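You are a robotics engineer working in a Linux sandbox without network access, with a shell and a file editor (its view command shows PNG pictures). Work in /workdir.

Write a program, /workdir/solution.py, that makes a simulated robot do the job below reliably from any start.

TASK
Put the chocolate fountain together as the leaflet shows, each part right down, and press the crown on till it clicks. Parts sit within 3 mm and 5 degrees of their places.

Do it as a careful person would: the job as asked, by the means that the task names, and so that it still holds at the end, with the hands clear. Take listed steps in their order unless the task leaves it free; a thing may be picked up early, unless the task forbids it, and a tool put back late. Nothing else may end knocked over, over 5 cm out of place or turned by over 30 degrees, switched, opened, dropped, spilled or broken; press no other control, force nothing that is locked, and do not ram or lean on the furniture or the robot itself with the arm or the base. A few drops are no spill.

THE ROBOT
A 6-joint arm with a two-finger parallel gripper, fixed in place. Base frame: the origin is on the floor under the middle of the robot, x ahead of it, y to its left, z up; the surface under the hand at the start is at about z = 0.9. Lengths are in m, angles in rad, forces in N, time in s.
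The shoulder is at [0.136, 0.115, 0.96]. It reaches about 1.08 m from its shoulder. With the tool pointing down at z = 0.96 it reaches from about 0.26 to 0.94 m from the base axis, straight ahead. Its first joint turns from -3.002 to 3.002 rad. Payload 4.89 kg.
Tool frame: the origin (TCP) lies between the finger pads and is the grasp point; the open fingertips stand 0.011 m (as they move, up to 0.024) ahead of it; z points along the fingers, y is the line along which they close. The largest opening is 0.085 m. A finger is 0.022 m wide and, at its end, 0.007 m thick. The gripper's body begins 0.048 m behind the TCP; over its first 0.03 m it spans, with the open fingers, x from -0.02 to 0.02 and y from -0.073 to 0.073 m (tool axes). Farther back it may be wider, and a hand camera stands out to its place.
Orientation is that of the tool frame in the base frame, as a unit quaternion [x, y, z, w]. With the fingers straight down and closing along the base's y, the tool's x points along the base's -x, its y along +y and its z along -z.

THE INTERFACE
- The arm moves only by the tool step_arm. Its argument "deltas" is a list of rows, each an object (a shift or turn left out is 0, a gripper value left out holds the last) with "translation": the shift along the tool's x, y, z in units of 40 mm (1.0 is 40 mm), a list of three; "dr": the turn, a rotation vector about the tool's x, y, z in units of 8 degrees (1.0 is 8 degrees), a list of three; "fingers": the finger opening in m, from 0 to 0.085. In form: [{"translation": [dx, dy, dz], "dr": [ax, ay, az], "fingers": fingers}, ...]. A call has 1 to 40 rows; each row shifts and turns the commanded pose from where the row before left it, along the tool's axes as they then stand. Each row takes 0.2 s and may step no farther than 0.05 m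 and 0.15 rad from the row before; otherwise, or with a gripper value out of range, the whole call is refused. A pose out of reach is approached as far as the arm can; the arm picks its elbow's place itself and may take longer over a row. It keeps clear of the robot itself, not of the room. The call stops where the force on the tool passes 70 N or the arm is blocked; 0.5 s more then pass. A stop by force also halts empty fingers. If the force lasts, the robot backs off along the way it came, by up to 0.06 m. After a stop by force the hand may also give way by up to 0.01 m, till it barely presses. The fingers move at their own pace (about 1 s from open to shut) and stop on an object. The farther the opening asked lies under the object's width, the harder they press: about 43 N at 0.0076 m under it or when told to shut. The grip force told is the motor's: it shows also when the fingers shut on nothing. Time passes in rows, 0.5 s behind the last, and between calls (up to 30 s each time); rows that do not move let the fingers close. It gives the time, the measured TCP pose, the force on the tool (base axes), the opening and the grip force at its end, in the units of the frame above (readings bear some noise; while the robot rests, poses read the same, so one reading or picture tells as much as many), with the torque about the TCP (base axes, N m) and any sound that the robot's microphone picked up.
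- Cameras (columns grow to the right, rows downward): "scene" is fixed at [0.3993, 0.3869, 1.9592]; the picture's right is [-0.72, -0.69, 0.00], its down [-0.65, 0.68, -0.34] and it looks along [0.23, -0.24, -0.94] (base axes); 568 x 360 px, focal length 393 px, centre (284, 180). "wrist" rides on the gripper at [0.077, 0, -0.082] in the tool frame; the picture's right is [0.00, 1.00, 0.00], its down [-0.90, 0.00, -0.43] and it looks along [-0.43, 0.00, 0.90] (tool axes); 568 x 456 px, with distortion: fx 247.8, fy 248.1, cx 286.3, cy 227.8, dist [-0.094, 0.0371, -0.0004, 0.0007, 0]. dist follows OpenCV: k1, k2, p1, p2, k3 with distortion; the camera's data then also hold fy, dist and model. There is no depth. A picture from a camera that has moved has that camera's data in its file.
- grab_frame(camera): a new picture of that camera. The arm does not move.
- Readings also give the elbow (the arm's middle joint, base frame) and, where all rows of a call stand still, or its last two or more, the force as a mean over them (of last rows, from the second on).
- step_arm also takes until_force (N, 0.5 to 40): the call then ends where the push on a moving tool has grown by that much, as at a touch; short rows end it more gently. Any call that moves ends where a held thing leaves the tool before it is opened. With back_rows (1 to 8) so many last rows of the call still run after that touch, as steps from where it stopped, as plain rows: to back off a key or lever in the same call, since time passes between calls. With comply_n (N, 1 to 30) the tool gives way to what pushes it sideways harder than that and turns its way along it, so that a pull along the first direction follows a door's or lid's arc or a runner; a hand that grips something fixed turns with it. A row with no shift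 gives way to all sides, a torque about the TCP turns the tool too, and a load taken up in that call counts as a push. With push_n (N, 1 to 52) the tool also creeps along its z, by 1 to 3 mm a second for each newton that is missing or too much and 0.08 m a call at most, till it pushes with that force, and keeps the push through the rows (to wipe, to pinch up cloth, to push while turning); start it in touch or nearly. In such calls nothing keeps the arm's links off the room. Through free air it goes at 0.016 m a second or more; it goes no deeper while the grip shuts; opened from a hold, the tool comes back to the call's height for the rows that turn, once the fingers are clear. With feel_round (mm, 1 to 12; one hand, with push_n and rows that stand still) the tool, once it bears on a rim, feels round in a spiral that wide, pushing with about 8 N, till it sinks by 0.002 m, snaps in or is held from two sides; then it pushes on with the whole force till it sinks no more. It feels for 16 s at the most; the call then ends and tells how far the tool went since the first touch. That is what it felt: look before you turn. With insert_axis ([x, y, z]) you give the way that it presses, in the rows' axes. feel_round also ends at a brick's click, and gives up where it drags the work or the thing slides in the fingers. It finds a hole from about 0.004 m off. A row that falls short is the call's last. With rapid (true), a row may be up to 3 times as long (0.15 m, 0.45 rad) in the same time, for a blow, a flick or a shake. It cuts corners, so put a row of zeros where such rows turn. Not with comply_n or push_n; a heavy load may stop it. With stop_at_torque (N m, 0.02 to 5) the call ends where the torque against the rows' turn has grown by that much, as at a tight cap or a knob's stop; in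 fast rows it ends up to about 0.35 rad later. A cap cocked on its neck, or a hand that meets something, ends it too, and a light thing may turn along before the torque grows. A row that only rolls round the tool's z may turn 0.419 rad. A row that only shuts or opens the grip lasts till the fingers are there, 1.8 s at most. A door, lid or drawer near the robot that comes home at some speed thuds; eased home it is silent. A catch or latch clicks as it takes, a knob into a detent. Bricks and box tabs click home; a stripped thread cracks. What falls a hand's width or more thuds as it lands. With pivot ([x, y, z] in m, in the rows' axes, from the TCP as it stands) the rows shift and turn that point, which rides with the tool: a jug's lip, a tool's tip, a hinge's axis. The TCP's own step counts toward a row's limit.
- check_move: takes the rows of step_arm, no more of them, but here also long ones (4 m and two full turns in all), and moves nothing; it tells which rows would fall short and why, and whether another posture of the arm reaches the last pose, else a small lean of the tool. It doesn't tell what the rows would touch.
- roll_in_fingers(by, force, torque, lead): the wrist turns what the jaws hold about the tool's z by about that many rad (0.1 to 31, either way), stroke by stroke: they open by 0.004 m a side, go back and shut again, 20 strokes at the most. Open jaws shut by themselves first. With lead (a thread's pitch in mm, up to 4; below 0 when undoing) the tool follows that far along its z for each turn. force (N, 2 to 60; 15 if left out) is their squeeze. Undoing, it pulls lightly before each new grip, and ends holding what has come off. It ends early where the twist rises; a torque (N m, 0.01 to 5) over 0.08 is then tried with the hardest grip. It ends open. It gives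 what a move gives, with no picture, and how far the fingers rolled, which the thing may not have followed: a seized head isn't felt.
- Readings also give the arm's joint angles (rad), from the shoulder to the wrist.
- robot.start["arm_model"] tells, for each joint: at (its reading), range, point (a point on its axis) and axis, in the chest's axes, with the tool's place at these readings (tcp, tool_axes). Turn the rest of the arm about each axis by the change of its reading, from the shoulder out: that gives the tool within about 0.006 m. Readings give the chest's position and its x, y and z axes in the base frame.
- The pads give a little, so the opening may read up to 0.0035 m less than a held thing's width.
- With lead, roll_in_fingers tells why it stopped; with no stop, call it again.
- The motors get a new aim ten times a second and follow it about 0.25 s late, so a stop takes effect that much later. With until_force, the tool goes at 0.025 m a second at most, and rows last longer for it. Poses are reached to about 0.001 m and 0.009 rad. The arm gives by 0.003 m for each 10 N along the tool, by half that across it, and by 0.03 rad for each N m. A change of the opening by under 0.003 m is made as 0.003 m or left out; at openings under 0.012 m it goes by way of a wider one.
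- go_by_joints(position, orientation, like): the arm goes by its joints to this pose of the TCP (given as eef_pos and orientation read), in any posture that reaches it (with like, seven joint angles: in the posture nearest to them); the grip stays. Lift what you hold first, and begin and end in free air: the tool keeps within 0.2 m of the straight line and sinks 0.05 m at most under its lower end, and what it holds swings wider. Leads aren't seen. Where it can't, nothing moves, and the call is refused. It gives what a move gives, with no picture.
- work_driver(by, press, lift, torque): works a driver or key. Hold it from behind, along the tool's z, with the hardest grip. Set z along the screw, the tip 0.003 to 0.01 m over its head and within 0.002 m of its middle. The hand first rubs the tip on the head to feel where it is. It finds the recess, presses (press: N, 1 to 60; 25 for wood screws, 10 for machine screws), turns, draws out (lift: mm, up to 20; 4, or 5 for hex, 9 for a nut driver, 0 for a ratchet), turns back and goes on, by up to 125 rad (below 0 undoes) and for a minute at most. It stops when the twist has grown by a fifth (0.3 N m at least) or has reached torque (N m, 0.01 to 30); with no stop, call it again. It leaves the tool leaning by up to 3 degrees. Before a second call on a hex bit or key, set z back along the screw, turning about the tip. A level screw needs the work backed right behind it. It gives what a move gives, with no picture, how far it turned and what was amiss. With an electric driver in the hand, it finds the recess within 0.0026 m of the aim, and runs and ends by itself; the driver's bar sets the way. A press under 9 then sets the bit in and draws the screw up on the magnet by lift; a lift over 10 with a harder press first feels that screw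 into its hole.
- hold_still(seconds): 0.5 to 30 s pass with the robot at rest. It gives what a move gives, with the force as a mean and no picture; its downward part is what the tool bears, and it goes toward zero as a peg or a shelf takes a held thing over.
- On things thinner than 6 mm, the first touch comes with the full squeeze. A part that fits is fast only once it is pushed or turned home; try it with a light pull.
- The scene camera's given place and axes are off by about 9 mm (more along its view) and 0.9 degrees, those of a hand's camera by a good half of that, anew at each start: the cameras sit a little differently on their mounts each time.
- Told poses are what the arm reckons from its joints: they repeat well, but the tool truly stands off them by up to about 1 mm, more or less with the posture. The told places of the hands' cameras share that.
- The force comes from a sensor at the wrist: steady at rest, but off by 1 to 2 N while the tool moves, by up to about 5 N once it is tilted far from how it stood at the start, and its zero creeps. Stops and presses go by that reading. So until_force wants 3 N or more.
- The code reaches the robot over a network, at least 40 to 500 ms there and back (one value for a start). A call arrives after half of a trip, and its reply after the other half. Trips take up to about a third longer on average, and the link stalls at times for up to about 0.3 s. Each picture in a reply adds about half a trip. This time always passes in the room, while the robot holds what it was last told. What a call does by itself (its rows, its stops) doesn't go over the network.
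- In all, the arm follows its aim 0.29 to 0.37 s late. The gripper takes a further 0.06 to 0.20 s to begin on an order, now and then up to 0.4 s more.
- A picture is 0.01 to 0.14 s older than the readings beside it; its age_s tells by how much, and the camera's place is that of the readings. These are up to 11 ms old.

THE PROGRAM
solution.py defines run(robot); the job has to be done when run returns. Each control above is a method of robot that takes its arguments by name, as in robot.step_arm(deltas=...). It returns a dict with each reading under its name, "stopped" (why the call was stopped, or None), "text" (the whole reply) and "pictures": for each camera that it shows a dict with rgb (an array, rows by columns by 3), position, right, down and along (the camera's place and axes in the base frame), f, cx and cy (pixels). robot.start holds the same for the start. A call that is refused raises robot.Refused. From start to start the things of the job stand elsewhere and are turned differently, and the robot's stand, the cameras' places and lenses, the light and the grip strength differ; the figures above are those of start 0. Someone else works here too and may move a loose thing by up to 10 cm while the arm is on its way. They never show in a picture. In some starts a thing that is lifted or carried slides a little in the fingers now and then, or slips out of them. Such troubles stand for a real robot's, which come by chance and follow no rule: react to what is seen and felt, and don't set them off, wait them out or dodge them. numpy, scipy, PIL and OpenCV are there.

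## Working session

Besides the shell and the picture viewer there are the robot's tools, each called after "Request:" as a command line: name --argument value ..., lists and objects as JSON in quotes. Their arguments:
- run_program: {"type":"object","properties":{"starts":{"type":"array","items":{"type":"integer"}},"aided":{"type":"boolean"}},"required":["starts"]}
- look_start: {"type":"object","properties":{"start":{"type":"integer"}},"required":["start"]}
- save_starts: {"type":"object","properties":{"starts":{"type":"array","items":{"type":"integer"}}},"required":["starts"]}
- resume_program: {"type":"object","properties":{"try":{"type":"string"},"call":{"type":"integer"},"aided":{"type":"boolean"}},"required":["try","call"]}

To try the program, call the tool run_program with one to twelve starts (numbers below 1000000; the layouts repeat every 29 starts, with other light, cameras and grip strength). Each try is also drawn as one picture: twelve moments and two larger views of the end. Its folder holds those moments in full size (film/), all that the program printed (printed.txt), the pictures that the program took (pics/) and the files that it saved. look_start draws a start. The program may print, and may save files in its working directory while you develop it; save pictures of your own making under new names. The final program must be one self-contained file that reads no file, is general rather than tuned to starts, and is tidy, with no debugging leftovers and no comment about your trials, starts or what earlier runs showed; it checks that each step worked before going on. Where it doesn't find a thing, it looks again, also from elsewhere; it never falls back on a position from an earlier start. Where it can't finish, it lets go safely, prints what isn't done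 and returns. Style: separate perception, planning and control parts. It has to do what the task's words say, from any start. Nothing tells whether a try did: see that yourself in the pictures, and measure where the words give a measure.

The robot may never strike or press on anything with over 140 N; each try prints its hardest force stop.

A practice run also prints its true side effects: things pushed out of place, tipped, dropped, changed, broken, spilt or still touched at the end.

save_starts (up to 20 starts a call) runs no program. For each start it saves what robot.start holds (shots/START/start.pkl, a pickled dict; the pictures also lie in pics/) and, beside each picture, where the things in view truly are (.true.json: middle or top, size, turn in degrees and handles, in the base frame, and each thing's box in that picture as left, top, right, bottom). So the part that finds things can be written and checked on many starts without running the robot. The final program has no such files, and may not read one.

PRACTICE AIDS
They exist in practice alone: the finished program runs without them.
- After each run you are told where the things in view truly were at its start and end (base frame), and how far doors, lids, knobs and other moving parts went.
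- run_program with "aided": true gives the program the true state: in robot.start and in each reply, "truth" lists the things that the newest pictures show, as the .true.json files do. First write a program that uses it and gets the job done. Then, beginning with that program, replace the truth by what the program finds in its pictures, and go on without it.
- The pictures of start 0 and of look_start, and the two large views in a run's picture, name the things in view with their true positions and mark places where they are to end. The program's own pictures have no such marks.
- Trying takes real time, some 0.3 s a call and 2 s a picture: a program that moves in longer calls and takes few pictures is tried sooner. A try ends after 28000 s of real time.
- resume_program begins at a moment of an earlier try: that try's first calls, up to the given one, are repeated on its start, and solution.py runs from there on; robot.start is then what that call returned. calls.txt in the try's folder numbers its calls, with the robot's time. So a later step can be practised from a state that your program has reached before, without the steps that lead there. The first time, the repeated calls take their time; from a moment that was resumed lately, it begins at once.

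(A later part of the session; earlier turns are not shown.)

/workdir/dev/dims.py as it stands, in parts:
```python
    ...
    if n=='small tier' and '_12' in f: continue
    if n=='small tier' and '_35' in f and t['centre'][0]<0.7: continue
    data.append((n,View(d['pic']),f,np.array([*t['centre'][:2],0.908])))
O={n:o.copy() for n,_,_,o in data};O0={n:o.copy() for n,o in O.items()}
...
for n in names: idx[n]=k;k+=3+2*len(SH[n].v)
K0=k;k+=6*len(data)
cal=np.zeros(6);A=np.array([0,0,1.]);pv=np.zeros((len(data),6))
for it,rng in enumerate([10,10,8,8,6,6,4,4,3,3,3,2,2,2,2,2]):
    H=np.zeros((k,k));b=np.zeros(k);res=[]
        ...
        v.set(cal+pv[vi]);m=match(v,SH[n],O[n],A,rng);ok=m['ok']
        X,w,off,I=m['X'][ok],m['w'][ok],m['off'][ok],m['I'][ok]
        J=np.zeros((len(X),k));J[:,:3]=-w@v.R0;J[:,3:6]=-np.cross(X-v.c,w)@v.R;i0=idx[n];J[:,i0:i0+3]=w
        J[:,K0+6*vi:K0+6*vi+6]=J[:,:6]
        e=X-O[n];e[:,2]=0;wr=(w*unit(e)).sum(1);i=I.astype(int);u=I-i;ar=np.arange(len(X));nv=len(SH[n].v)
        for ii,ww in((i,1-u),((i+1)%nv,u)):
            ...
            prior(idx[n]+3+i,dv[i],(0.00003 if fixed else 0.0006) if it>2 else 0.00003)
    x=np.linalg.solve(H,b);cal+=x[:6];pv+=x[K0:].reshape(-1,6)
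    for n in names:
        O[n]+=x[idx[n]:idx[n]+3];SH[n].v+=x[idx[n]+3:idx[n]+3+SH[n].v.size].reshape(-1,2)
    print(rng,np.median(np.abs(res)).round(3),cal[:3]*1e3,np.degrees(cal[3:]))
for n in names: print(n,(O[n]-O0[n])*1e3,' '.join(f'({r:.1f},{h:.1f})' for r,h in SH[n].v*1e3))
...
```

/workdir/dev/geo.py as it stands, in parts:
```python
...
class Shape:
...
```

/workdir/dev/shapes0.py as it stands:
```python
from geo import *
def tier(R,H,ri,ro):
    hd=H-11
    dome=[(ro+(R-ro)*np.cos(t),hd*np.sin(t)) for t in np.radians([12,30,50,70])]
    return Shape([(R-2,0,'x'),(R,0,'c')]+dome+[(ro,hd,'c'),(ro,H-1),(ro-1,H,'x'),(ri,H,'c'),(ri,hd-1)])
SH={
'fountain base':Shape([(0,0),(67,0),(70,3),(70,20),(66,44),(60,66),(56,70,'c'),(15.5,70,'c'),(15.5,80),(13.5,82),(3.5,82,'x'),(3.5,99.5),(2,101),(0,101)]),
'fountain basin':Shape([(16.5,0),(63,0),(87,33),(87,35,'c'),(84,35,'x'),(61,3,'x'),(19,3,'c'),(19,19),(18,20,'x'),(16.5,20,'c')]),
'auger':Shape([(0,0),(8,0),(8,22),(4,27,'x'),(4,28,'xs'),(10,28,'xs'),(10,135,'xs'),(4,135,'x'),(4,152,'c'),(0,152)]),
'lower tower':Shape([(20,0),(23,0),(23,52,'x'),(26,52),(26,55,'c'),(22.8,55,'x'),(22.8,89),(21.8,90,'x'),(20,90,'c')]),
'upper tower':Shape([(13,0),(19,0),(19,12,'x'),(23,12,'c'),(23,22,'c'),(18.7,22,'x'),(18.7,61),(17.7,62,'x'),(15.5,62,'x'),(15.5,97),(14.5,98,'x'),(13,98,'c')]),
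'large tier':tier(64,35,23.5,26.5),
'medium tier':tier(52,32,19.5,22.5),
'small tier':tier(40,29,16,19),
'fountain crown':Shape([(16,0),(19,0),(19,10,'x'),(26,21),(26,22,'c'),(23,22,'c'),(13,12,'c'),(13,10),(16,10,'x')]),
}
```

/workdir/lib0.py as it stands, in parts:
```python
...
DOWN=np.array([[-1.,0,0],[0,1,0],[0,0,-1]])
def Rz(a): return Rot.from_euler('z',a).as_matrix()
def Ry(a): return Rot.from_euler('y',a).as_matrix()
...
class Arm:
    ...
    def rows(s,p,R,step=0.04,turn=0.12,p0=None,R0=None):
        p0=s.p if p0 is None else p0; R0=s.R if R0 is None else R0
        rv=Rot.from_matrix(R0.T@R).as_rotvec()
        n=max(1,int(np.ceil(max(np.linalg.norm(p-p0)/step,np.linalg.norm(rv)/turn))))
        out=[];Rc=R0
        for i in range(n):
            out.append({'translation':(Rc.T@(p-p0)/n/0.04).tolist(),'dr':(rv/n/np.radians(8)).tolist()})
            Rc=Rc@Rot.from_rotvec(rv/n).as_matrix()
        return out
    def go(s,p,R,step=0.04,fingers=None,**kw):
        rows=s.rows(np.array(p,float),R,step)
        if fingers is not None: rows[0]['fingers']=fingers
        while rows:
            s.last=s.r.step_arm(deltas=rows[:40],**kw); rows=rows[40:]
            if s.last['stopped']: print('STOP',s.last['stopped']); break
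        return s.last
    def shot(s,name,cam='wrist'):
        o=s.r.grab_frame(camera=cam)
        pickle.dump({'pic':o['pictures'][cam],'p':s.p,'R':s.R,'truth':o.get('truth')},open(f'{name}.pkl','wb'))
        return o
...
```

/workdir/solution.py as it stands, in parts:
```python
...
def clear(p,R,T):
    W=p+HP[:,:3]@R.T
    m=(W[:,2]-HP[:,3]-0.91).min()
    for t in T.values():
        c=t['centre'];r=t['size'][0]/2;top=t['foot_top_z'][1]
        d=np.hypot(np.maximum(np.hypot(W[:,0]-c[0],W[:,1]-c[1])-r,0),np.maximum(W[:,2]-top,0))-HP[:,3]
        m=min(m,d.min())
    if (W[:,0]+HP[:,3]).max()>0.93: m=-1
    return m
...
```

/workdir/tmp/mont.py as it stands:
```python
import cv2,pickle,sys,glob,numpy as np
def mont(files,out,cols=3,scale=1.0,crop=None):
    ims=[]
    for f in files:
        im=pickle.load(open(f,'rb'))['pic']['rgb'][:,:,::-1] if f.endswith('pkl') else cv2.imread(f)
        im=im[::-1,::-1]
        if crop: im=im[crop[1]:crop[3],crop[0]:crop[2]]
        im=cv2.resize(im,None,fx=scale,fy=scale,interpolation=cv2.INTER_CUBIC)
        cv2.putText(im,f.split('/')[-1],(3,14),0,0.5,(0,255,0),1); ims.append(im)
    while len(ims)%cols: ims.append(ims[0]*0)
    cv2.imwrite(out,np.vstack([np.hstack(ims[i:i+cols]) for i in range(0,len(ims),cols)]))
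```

View /workdir/tmp/f0.png

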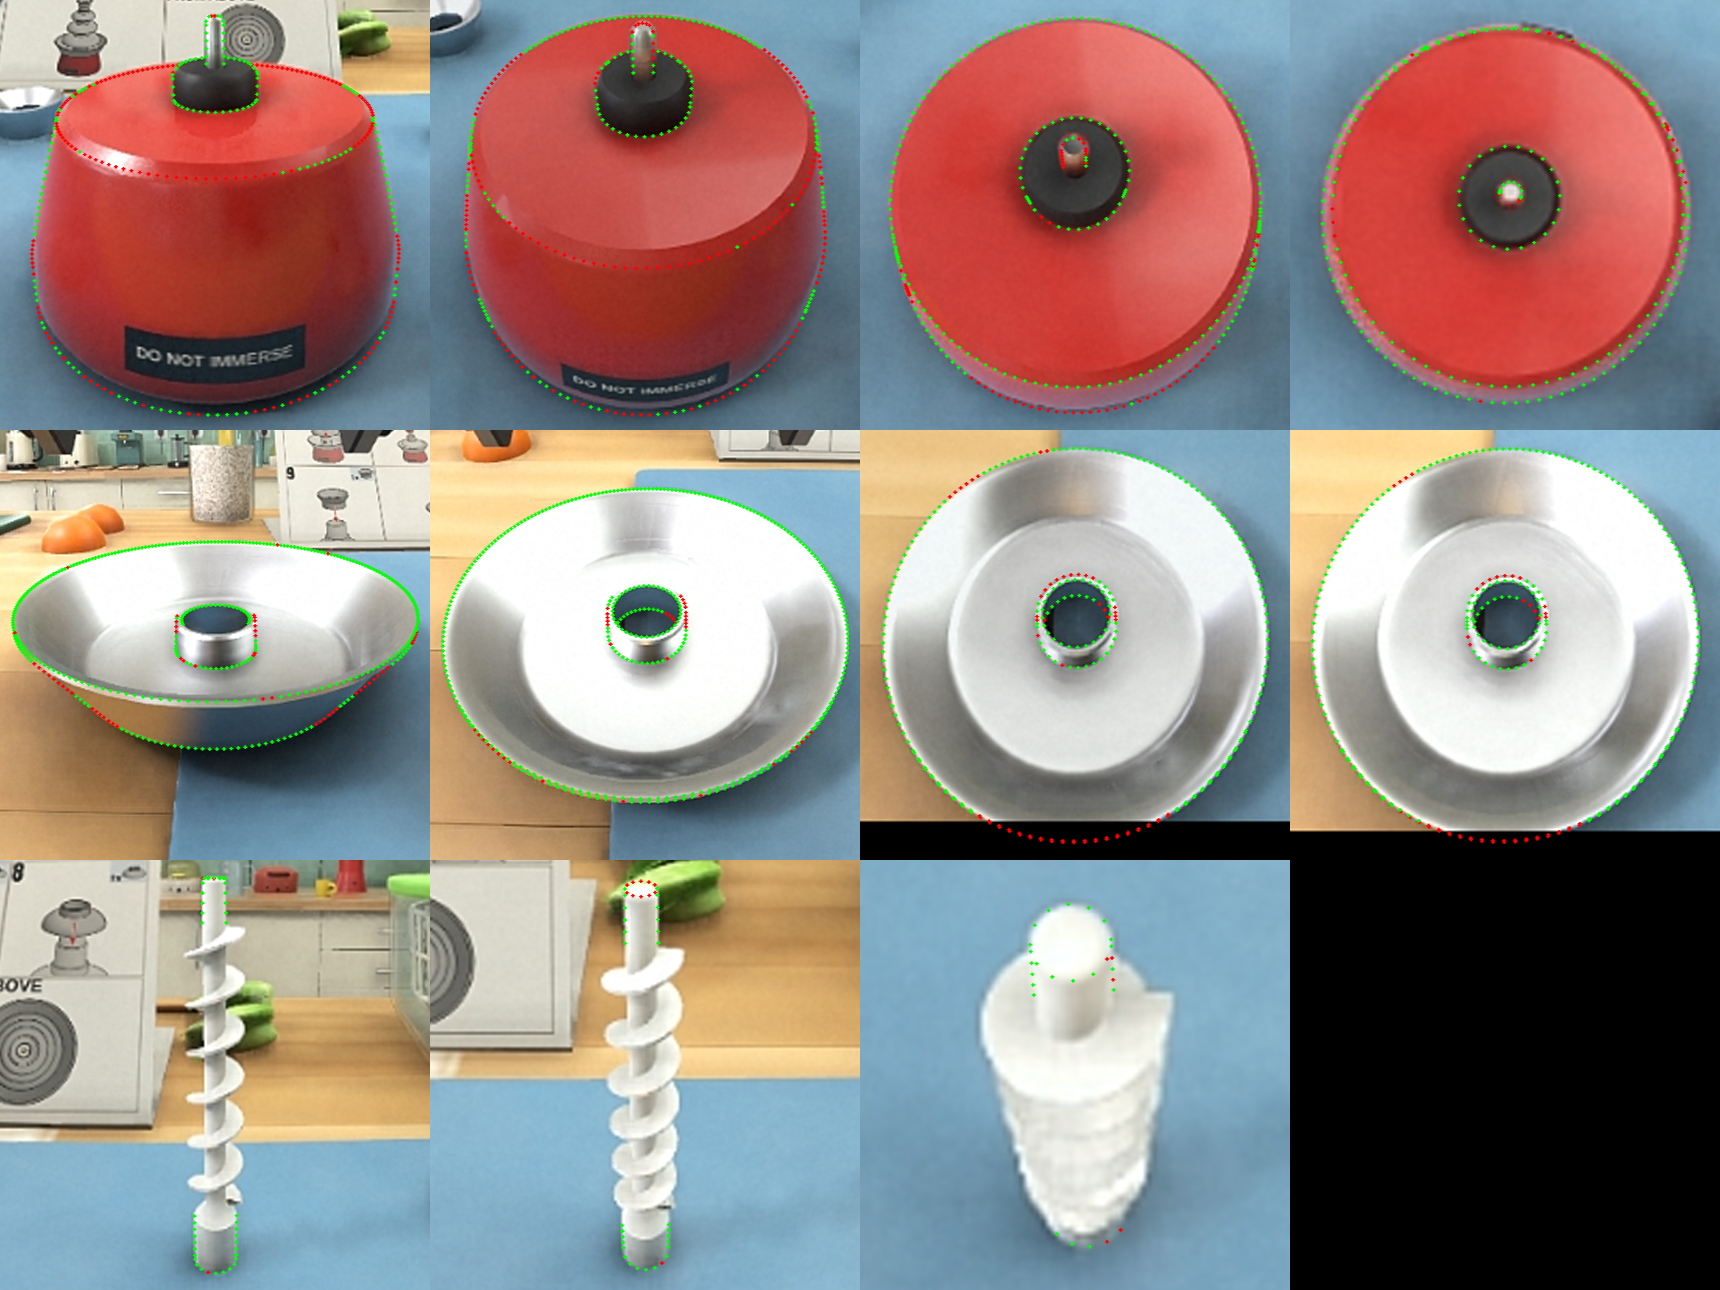

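View /workdir/tmp/f1.png

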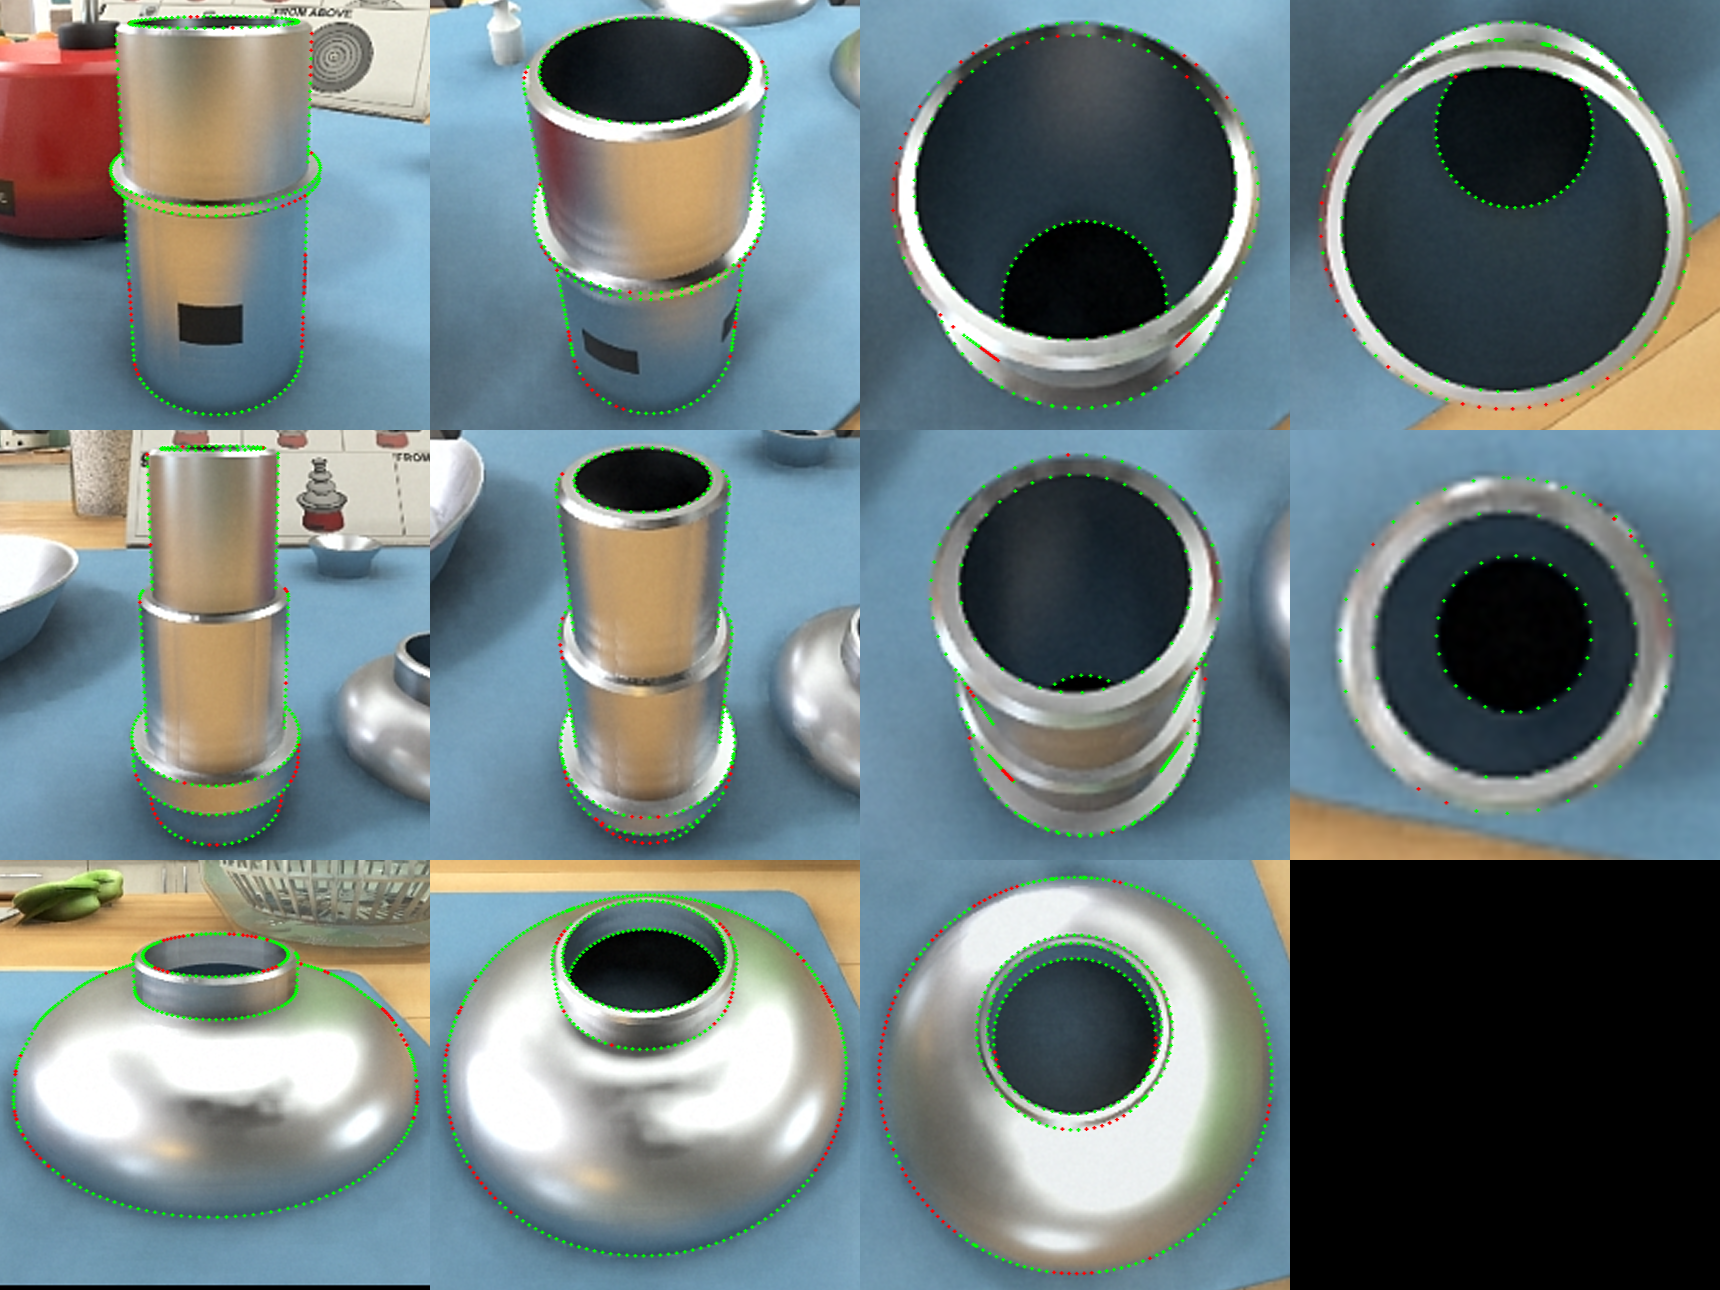

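View /workdir/tmp/f2.png

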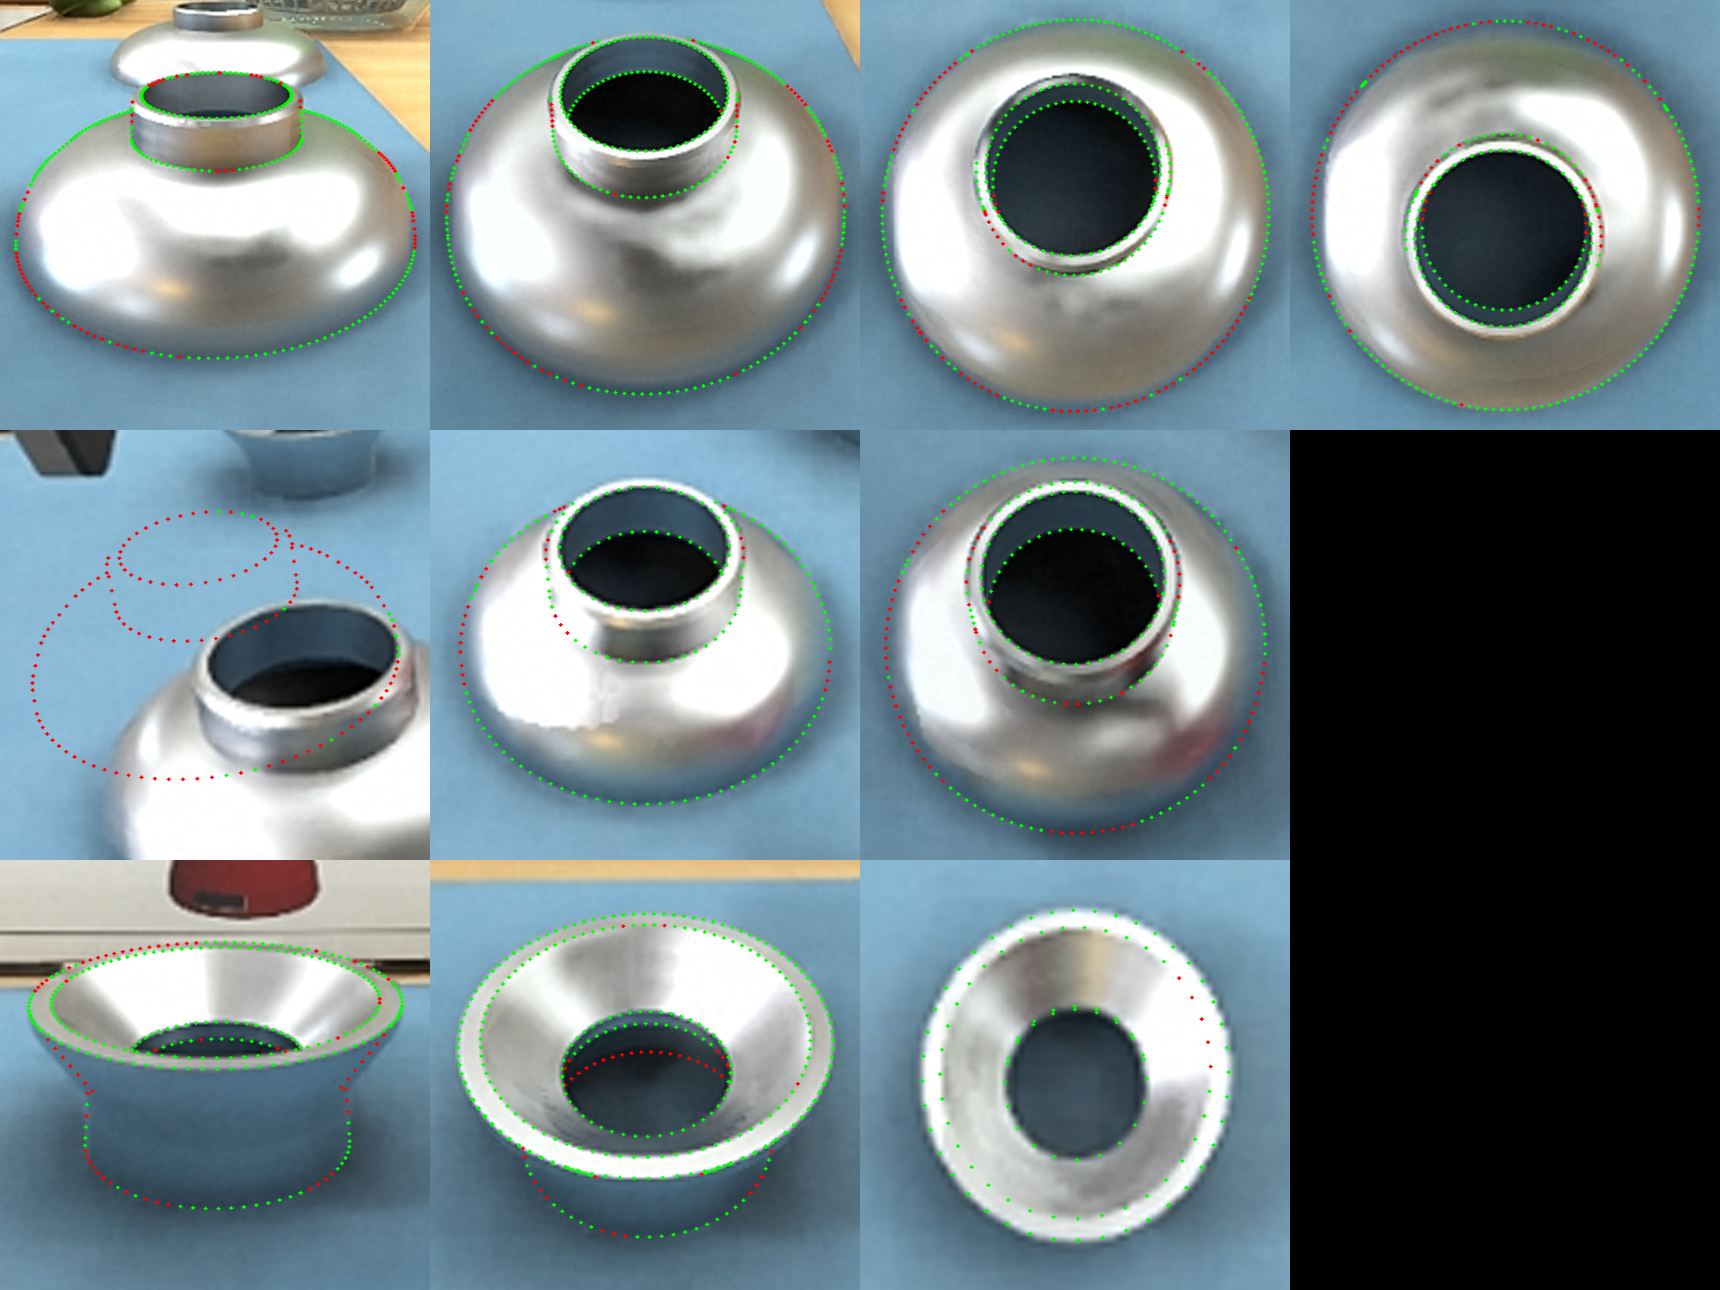

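```bash
cd /workdir; cat lib0.py > solution.py; cat >> solution.py <<'E'
def run(robot):
    np.set_printoptions(precision=2,suppress=True)
    a=Arm(robot)
    seen={}
    for az,y in ((0,0.2),(0.9,0.45),(-0.9,-0.1)):
        a.go([0.5,y,1.35],Rz(az)@Ry(-0.3)@DOWN); o=a.shot(f'room{az}')
        for t in o['truth']: seen[t['name']+str(t['centre'])]=t
    for t in seen.values(): print(t['name'],t['centre'],t['size'],t['yaw'],t['foot_top_z'])
    R=Rz(1.2)@Ry(0.9)@DOWN
    def rep(p,R):
        print((a.p-p)*1e3,np.degrees(Rot.from_matrix(a.R@R.T).as_rotvec()),a.last['contact_force'],a.last['clock'])
    p=np.array([0.6,0.2,1.2])
    a.go(p,R);rep(p,R)
    for i in range(3): a.last=robot.step_arm(deltas=[{}]);rep(p,R)
    a.last=robot.hold_still(seconds=1);rep(p,R)
    print('correct')
    for i in range(4): a.go(p,R);rep(p,R)
    print('small')
    for i in range(4):
        p=p+[0.0005,0,0]; a.last=robot.step_arm(deltas=[{'translation':(a.R.T@[0.0005,0,0]/0.04).tolist()}]);rep(p,R)
    print('down')
    for i in range(4):
        p=p+[0,0,-0.01]; a.last=robot.step_arm(deltas=[{'translation':(a.R.T@[0,0,-0.005]/0.04).tolist()}]*2,until_force=5);rep(p,R)
    print(a.last['text'])
    a.go([0.55,0.2,1.05],Rz(3)@Ry(-0.1)@DOWN) if False else a.go([0.45,0.2,1.02],Ry(0.2)@DOWN)
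    for w in (0.085,0.06,0.04,0.02,0.0):
        a.last=robot.step_arm(deltas=[{'fingers':w}]); print(w,a.last['opening'],a.last['gripper_force'],a.last['clock']); a.shot(f'fing{int(w*1000)}')
    for w in (0.0,0.04,0.085):
        a.go([0.45,0.2,0.935],DOWN,fingers=w); a.last=robot.step_arm(deltas=[{}]*4)
        a.go([0.45,0.2,0.9],DOWN,step=0.002,until_force=4); print(w,a.p,a.last['contact_force'],a.last['stopped'])
        a.last=robot.hold_still(seconds=0.5);print(a.p,a.last['contact_force'])
    print(a.last['text'])
    a.go([0.45,0.2,1.1],DOWN)
E
python3 -c "
import pickle
for s in (0,5,13,21):
    st=pickle.load(open(f'shots/{s}/start.pkl','rb'));m=st['arm_model'];print(m['point'],m['range'][0],st['chest position'],{k:v for k,v in st['pictures']['wrist'].items() if k in('f','fy','cx','cy','dist')})"
```

```text
[[0.06, 0.0, 0.0], [0.1364, 0.1149, 0.0], [0.1364, 0.1149, 0.0], [-0.0016, 0.0494, 0.4177], [0.308, -0.1565, 0.5417], [0.3783, -0.0507, 0.5417], [0.4616, -0.1063, 0.4419]] [-2.96706, 2.96706] [-0.0001, -0.0, 0.9601] {'f': 247.8, 'cx': 286.3, 'cy': 227.8, 'fy': 248.1, 'dist': array([-0.094 ,  0.0371, -0.0004,  0.0007,  0.    ])}
[[0.06, 0.0, 0.0], [0.0567, 0.138, 0.0], [0.0567, 0.138, 0.0], [-0.0534, 0.0043, 0.4096], [0.3279, 0.0135, 0.5004], [0.3248, 0.1404, 0.5004], [0.4248, 0.1428, 0.4004]] [-2.96706, 2.96706] [0.0, -0.0, 0.96] {'f': 247.8, 'cx': 286.3, 'cy': 227.8, 'fy': 248.1, 'dist': array([-0.094 ,  0.0371, -0.0004,  0.0007,  0.    ])}
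[[0.06, 0.0, 0.0], [0.0335, 0.1354, 0.0], [0.0335, 0.1354, 0.0], [-0.0997, -0.0241, 0.3932], [0.2634, 0.047, 0.5226], [0.239, 0.1716, 0.5226], [0.3373, 0.191, 0.4228]] [-2.96706, 2.96706] [-0.0001, 0.0001, 0.9598] {'f': 247.8, 'cx': 286.3, 'cy': 227.8, 'fy': 248.1, 'dist': array([-0.094 ,  0.0371, -0.0004,  0.0007,  0.    ])}
[[0.06, 0.0, 0.0], [0.0523, 0.1378, 0.0], [0.0523, 0.1378, 0.0], [-0.0441, 0.0012, 0.4121], [0.3225, 0.0217, 0.5493], [0.3154, 0.1485, 0.5493], [0.4152, 0.154, 0.4492]] [-2.96706, 2.96706] [-0.0, 0.0001, 0.96] {'f': 247.8, 'cx': 286.3, 'cy': 227.8, 'fy': 248.1, 'dist': array([-0.094 ,  0.0371, -0.0004,  0.0007,  0.    ])}
```

Request:
run_program --starts '[6]' --aided true

```text
start 6: the program ran to its end; ended at 69 s after 47 calls; force stops 0; side effects: none; picture: runs/006_start6/film.png
truly, at the start (base frame, m): fountain base middle [0.847, 0.218, 0.958], turned -15.0 degrees; fountain basin middle [0.851, 0.476, 0.925], turned 14.0 degrees; auger middle [0.885, 0.02, 0.984], turned -90.0 degrees; lower tower middle [0.794, 0.001, 0.953], turned 12.0 degrees; upper tower middle [0.672, 0.42, 0.957], turned -144.0 degrees; large tier middle [0.885, -0.115, 0.925], turned -90.0 degrees; medium tier middle [0.735, -0.138, 0.924], turned 171.0 degrees; small tier middle [0.674, 0.308, 0.922], turned -115.0 degrees; fountain crown middle [0.68, 0.532, 0.919], turned 165.0 degrees
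truly, at the end (base frame, m): fountain base middle [0.847, 0.218, 0.958], turned -15.0 degrees; fountain basin middle [0.851, 0.476, 0.925], turned 14.0 degrees; auger middle [0.885, 0.02, 0.984], turned -90.0 degrees; lower tower middle [0.794, 0.001, 0.953], turned 12.0 degrees; upper tower middle [0.672, 0.42, 0.957], turned -144.0 degrees; large tier middle [0.885, -0.115, 0.925], turned -90.0 degrees; medium tier middle [0.735, -0.138, 0.924], turned 171.0 degrees; small tier middle [0.674, 0.308, 0.922], turned -115.0 degrees; fountain crown middle [0.68, 0.532, 0.919], turned 165.0 degrees; blue draining board middle [0.815, 0.17, 0.912], turned -90.0 degrees
 25.2
[-0.3  0.2 -0.3] [-0.03 -0.07 -0.07] [-1.2, -1.0, 0.1] 26.3
[ 0.4 -0.1 -0.3] [-0.03 -0.07 -0.07] [-0.8, -0.6, -0.2] 27.4
[-0.3  0.  -0.2] [-0.03 -0.07 -0.07] [-0.8, -0.8, -0.2] 28.4
down
[-0.2  0.3 -0.5] [0.22 0.28 0.36] [-0.7, -0.9, 0.2] 29.7
[-0.1  0.3 -0.2] [0.14 0.23 0.41] [-1.4, -0.6, 0.2] 31.0
[0.  0.3 0.2] [0.21 0.21 0.22] [-1.3, -0.5, -0.3] 32.2
[0.2 0.2 0.3] [0.12 0.34 0.25] [-0.9, -0.9, 0.5] 33.5
clock: 33.5
eef_pos: [0.6022, 0.2002, 1.1603]
orientation: [-0.511, 0.741, -0.244, -0.36]
contact_force: [-0.9, -0.9, 0.5]
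ft_torque: [0.12, -0.14, 0.11]
opening: 0.0851
gripper_force: 0.0
joint angles: [0.365, 0.606, 0.0, 0.796, 0.7, 2.19, -0.609]
elbow: [0.2831, 0.0932, 1.3091]
joints allow a turn about the tool's z of: [3.665, -2.443]
chest position: [-0.0002, 0.0001, 0.96]
chest axes: [[1.0, 0.0, 0.0], [0.0, 1.0, 0.0], [0.0, 0.0, 1.0]]
0.085 0.0851 0.1 37.8
0.06 0.0605 0.0 39.6
0.04 0.0403 0.1 41.4
0.02 0.0203 0.1 43.1
0.0 0.0 26.8 44.9
STOP stopped in row 8: the force on the tool changed by as much as was asked; the commanded pose now lies on the row's line, as far along as the tool got
0.0 [0.45 0.2  0.92] [0.3, 0.0, 1.7] stopped in row 8: the force on the tool changed by as much as was asked; the commanded pose now lies on the row's line, as far along as the tool got
[0.45 0.2  0.92] [0.3, 0.1, 1.0]
STOP stopped in row 9: the force on the tool changed by as much as was asked; the commanded pose now lies on the row's line, as far along as the tool got
0.04 [0.45 0.2  0.92] [0.0, -0.1, 1.3] stopped in row 9: the force on the tool changed by as much as was asked; the commanded pose now lies on the row's line, as far along as the tool got
[0.45 0.2  0.92] [0.3, -0.3, 0.8]
STOP stopped in row 15: the force on the tool changed by as much as was asked; the commanded pose now lies on the row's line, as far along as the tool got
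0.085 [0.45 0.2  0.91] [0.2, 0.0, 0.9] stopped in row 15: the force on the tool changed by as much as was asked; the commanded pose now lies on the row's line, as far along as the tool got
[0.45 0.2  0.91] [0.3, -0.1, 0.4]
clock: 67.4
eef_pos: [0.4503, 0.1999, 0.9106]
orientation: [-0.001, 1.0, 0.001, 0.001]
contact_force: [0.3, -0.1, 0.4]
mean force: [0.17, -0.15, 0.57]
ft_torque: [0.01, 0.04, 0.0]
opening: 0.0851
gripper_force: 0.1
joint angles: [0.162, 0.003, 0.0, 2.203, 2.208, 1.569, 0.161]
elbow: [0.06, 0.007, 1.3852]
chest position: [-0.0002, 0.0001, 0.96]
chest axes: [[1.0, 0.0, 0.0], [0.0, 1.0, 0.0], [0.0, 0.0, 1.0]]
```

```bash
cd /workdir; head -50 runs/006_start6/printed.txt | cut -c1-150; python3 -c "
import sys;sys.path.insert(0,'tmp')
from mont import *
mont(sorted(glob.glob('runs/006_start6/room*.pkl'))+[f'runs/006_start6/fing{w}.pkl' for w in (85,40,0)],'tmp/a.png',3,1)
for s in range(8):
    print({k:v for k,v in pickle.load(open(f'shots/{s}/start.pkl','rb'))['pictures']['wrist'].items() if k in('f',)},end='')
"
```

```text
fountain base [0.847, 0.218, 0.958] [0.14, 0.14, 0.101] -15.0 [0.908, 1.009]
fountain basin [0.851, 0.476, 0.925] [0.174, 0.174, 0.035] 14.0 [0.908, 0.943]
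auger [0.885, 0.02, 0.984] [0.02, 0.02, 0.152] -90.0 [0.908, 1.06]
lower tower [0.794, 0.001, 0.953] [0.052, 0.052, 0.09] 12.0 [0.908, 0.998]
upper tower [0.672, 0.42, 0.957] [0.046, 0.046, 0.098] -144.0 [0.908, 1.006]
large tier [0.885, -0.115, 0.925] [0.128, 0.128, 0.035] -90.0 [0.908, 0.943]
medium tier [0.735, -0.138, 0.924] [0.104, 0.104, 0.032] 171.0 [0.908, 0.94]
small tier [0.674, 0.308, 0.922] [0.08, 0.08, 0.029] -115.0 [0.908, 0.937]
fountain crown [0.68, 0.532, 0.919] [0.052, 0.052, 0.022] 165.0 [0.908, 0.93]
[ 0.  -0.1 -0.4] [-0.02  0.    0.07] [-1.1, -1.6, 0.2] 15.0
[ 0.1 -0.3 -0.3] [-0.03 -0.07 -0.07] [-1.1, -1.4, 0.0] 16.1
[ 0.1 -0.3 -0.3] [-0.03 -0.07 -0.07] [-0.9, -1.5, 0.2] 17.1
[ 0.1 -0.3 -0.3] [-0.03 -0.07 -0.07] [-1.1, -1.5, -0.1] 18.2
[ 0.1 -0.3 -0.3] [-0.03 -0.07 -0.07] [-0.9, -1.5, -0.1] 19.9
correct
[ 0.1 -0.3 -0.3] [-0.03 -0.07 -0.07] [-1.2, -1.6, 0.0] 21.0
[0.1 0.9 0.8] [-0.03 -0.07 -0.07] [-1.0, -1.3, -0.2] 22.0
[-0.1 -0.6 -0.4] [-0.03 -0.07 -0.07] [-1.0, -1.5, 0.1] 23.1
[-0.2 -0.6 -0.3] [-0.03 -0.07 -0.07] [-0.9, -1.4, 0.1] 24.2
small
[ 0.2  0.3 -0.2] [-0.03 -0.07 -0.07] [-1.2, -0.9, 0.0] 25.2
[-0.3  0.2 -0.3] [-0.03 -0.07 -0.07] [-1.2, -1.0, 0.1] 26.3
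[ 0.4 -0.1 -0.3] [-0.03 -0.07 -0.07] [-0.8, -0.6, -0.2] 27.4
[-0.3  0.  -0.2] [-0.03 -0.07 -0.07] [-0.8, -0.8, -0.2] 28.4
down
[-0.2  0.3 -0.5] [0.22 0.28 0.36] [-0.7, -0.9, 0.2] 29.7
[-0.1  0.3 -0.2] [0.14 0.23 0.41] [-1.4, -0.6, 0.2] 31.0
[0.  0.3 0.2] [0.21 0.21 0.22] [-1.3, -0.5, -0.3] 32.2
[0.2 0.2 0.3] [0.12 0.34 0.25] [-0.9, -0.9, 0.5] 33.5
clock: 33.5
eef_pos: [0.6022, 0.2002, 1.1603]
orientation: [-0.511, 0.741, -0.244, -0.36]
contact_force: [-0.9, -0.9, 0.5]
ft_torque: [0.12, -0.14, 0.11]
opening: 0.0851
gripper_force: 0.0
joint angles: [0.365, 0.606, 0.0, 0.796, 0.7, 2.19, -0.609]
elbow: [0.2831, 0.0932, 1.3091]
joints allow a turn about the tool's z of: [3.665, -2.443]
chest position: [-0.0002, 0.0001, 0.96]
chest axes: [[1.0, 0.0, 0.0], [0.0, 1.0, 0.0], [0.0, 0.0, 1.0]]
0.085 0.0851 0.1 37.8
0.06 0.0605 0.0 39.6
0.04 0.0403 0.1 41.4
0.02 0.0203 0.1 43.1
0.0 0.0 26.8 44.9
STOP stopped in row 8: the force on the tool changed by as much as was asked; the commanded pose now lies on the row's line, as far along as the tool 
0.0 [0.45 0.2  0.92] [0.3, 0.0, 1.7] stopped in row 8: the force on the tool changed by as much as was asked; the commanded pose now lies on the row's
[0.45 0.2  0.92] [0.3, 0.1, 1.0]
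STOP stopped in row 9: the force on the tool changed by as much as was asked; the commanded pose now lies on the row's line, as far along as the tool 
{'f': 247.8}{'f': 247.8}{'f': 247.8}{'f': 247.8}{'f': 247.8}{'f': 247.8}{'f': 247.8}{'f': 247.8}
```

View /workdir/tmp/a.png

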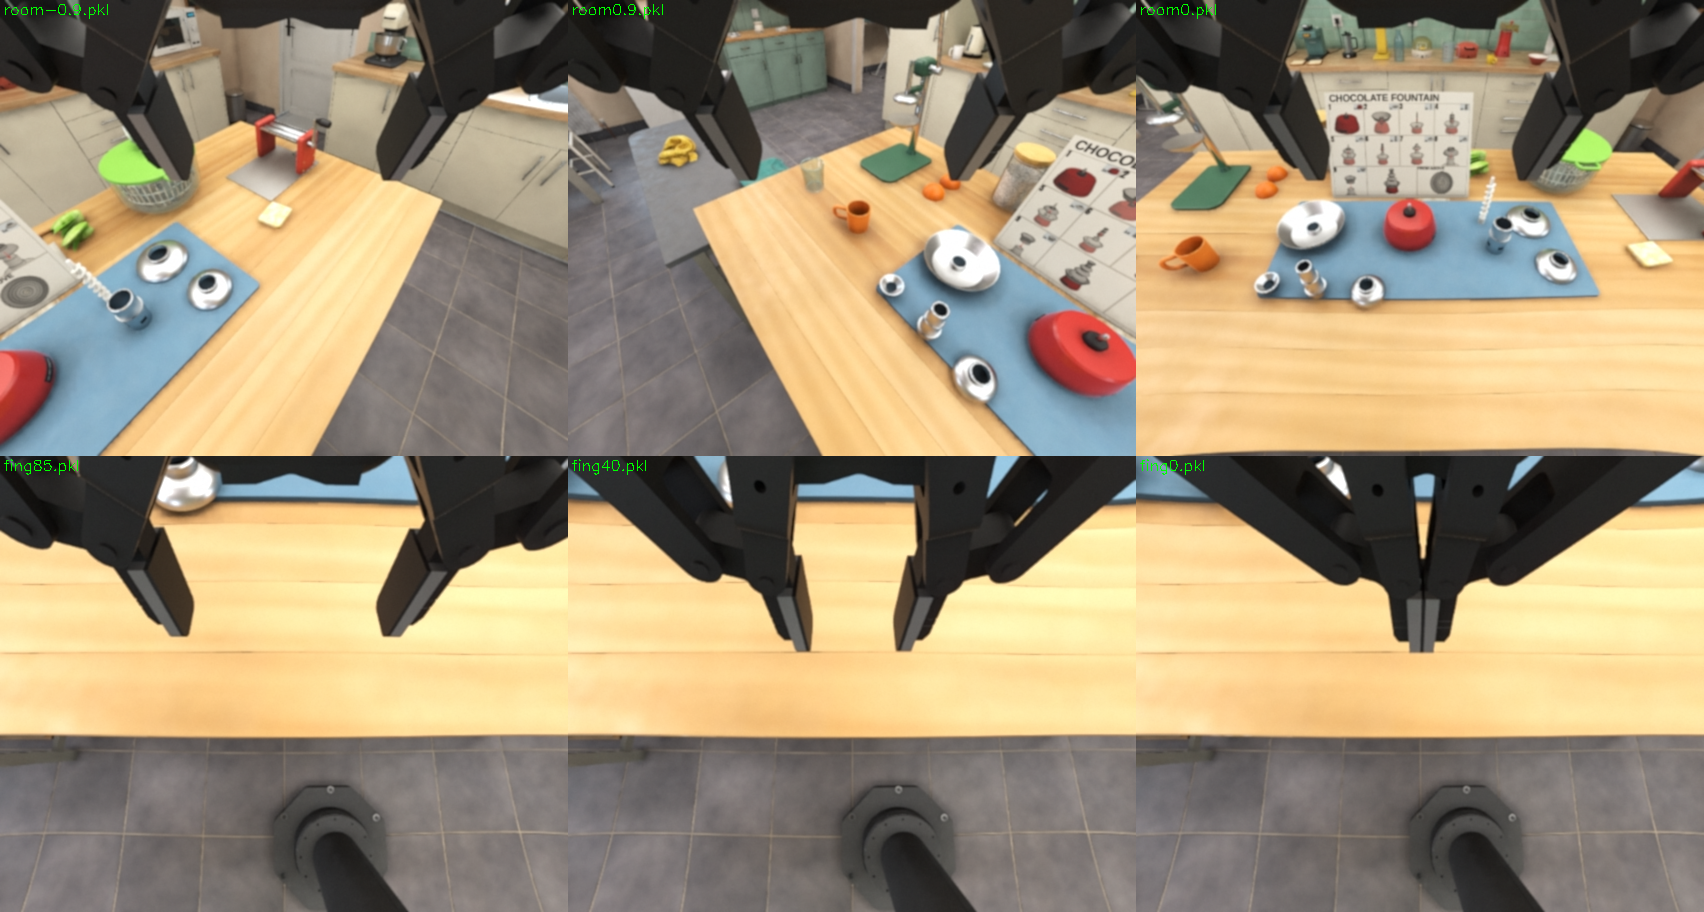

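```bash
cd /workdir; python3 - <<'E'
s=open('dev/shapes0.py').read()
s=s.replace("(70,3),(70,20),(66,44),(60,66),(56,70,'c'),(15.5,70,'c'),(15.5,80),(13.5,82),(3.5,82,'x'),(3.5,99.5),(2,101)","(70,4),(70,14),(65,38),(58,66),(54,70,'c'),(16,70,'c'),(16,80),(14,82),(3.3,82,'x'),(3.3,99.5),(2,101)")
s=s.replace("[(16.5,0),(63,0),(87,33),(87,35,'c'),(84,35,'x'),(61,3,'x'),(19,3,'c'),(19,19),(18,20,'x'),(16.5,20,'c')]","[(16.5,0),(64.5,0),(87,33),(87,35,'c'),(84,35,'x'),(62,3,'c'),(19.5,3,'c'),(19.5,16.8),(18.3,18,'x'),(16.5,18,'c')]")
s=s.replace("(19,0),(19,12,'x'),(23,12,'c'),(23,22,'c'),(18.7,22,'x'),(18.7,61),(17.7,62,'x'),(15.5,62,'x'),(15.5,97),(14.5,98,'x'),(13,98,'c')","(18.3,0),(19.5,1.2),(19.5,14,'x'),(23,14,'c'),(23,22,'c'),(19,22,'x'),(19,60.8),(17.8,62,'x'),(16,62,'x'),(16,96.8),(14.8,98,'x'),(12.5,98,'c')").replace("Shape([(13,0)","Shape([(12.5,0)")
s=s.replace("tier(40,29,16,19)","tier(40,29,16.5,19.5)").replace("(8,0),(8,22)","(8.5,0),(8.5,22)").replace("(22.8,55,'x'),(22.8,89)","(23,55,'x'),(23,88.8)")
s=s.replace("[(16,0),(19,0),(19,10,'x'),(26,21),(26,22,'c'),(23,22,'c'),(13,12,'c'),(13,10),(16,10,'x')]","[(16.5,0),(19.5,0),(19.5,11,'x'),(26,22,'c'),(23,22,'c'),(12.5,13,'c'),(12.5,10),(16.5,10,'x')]")
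open('dev/shapes0.py','w').write(s)
s=open('dev/dims.py').read()
s=s.replace("if n=='small tier' and '_35' in f and t['centre'][0]<0.7: continue","if n=='small tier' and '_35' in f: continue")
s=s.replace("K0=k;k+=6*len(data)","K0=k;k+=6*len(data)+1;bias=0")
s=s.replace("m['off'][ok],m['I'][ok]","m['off'][ok]-bias*m['sign'][ok]*m['mag'][ok]/60,m['I'][ok]").replace("        e=X-O[n]","        J[:,-1]=m['sign'][ok]*m['mag'][ok]/60\n        e=X-O[n]")
s=s.replace("pv+=x[K0:].reshape(-1,6)","pv+=x[K0:-1].reshape(-1,6);bias+=x[-1]").replace("print(rng,","it>13 and print(bias,rng,").replace("cal=np.zeros(6);","cal=np.array([-.0023,-.0022,-.0068,-.01,.002,.005]);").replace("[10,10,8,8,6,6,4,4,3,3,3,2,2,2,2,2]","[3,3,3,3,3,3,3,3,2,2,2,2,2,2,2,2]")
open('dev/dims.py','w').write(s)
E
python3 dev/dims.py; python3 -c "
import cv2,numpy as np
a=cv2.imread('tmp/f0.png')[:860];cv2.imwrite('tmp/a.png',cv2.resize(a,None,fx=0.8,fy=0.8,interpolation=cv2.INTER_AREA))"
```

```text
0.017939400885688787 2 0.162 [-2.28 -2.37 -6.67] [-0.63  0.1   0.28]
0.017015957952716012 2 0.161 [-2.27 -2.36 -6.67] [-0.63  0.1   0.28]
fountain base [0.27 0.84 0.04] (0.0,0.0) (68.0,-0.0) (70.0,5.4) (70.0,14.8) (65.2,38.0) (57.8,65.6) (54.1,69.9) (16.0,69.9) (15.7,79.3) (13.6,81.7) (3.3,82.0) (3.2,99.7) (2.1,101.0) (0.0,101.0)
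fountain basin [ 0.46  0.06 -0.38] (17.0,0.0) (64.6,0.0) (87.0,32.6) (87.0,35.0) (84.0,35.0) (60.7,4.2) (19.7,2.9) (19.5,16.3) (18.3,18.0) (16.4,17.8)
auger [-0.17  0.52 -0.01] (0.0,0.0) (8.4,0.0) (8.5,21.9) (4.0,27.0) (4.0,28.0) (10.0,28.0) (10.0,135.0) (4.2,135.0) (3.8,152.0) (0.0,152.0)
lower tower [ 0.05  0.42 -0.02] (20.1,0.0) (23.2,-0.0) (23.1,52.0) (26.0,52.8) (26.0,54.8) (23.0,55.0) (23.0,88.4) (21.8,90.0) (19.9,90.0)
upper tower [-0.07  0.26  0.04] (12.4,0.0) (18.2,0.0) (19.4,1.3) (19.5,14.0) (23.0,13.7) (23.0,21.8) (19.0,22.0) (19.0,60.8) (17.8,62.0) (15.8,62.0) (15.8,96.7) (14.8,98.0) (12.4,98.0)
large tier [0.13 0.44 0.  ] (62.0,0.0) (64.0,-0.0) (63.0,5.4) (59.0,12.1) (50.9,18.4) (39.3,22.6) (26.5,23.9) (26.5,33.8) (25.5,35.0) (23.4,35.0) (23.5,22.8)
medium tier [ 0.16  0.56 -0.04] (50.0,0.0) (52.0,-0.0) (51.1,4.6) (48.1,10.5) (41.6,16.0) (32.6,19.7) (22.5,20.9) (22.5,30.4) (21.5,32.0) (19.4,32.0) (19.6,19.9)
small tier [0.63 0.25 0.14] (38.0,0.0) (40.0,-0.0) (39.6,3.8) (37.2,9.1) (32.5,13.6) (26.5,16.9) (19.2,17.9) (19.2,27.7) (18.5,29.0) (16.2,29.0) (16.4,17.0)
fountain crown [0.21 0.55 0.25] (16.9,0.0) (19.4,-0.0) (19.1,11.3) (26.0,22.0) (22.9,22.0) (12.4,12.9) (12.6,10.0) (16.5,10.0)
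[0.12 0.18 0.1  0.34 0.21 0.12]
```

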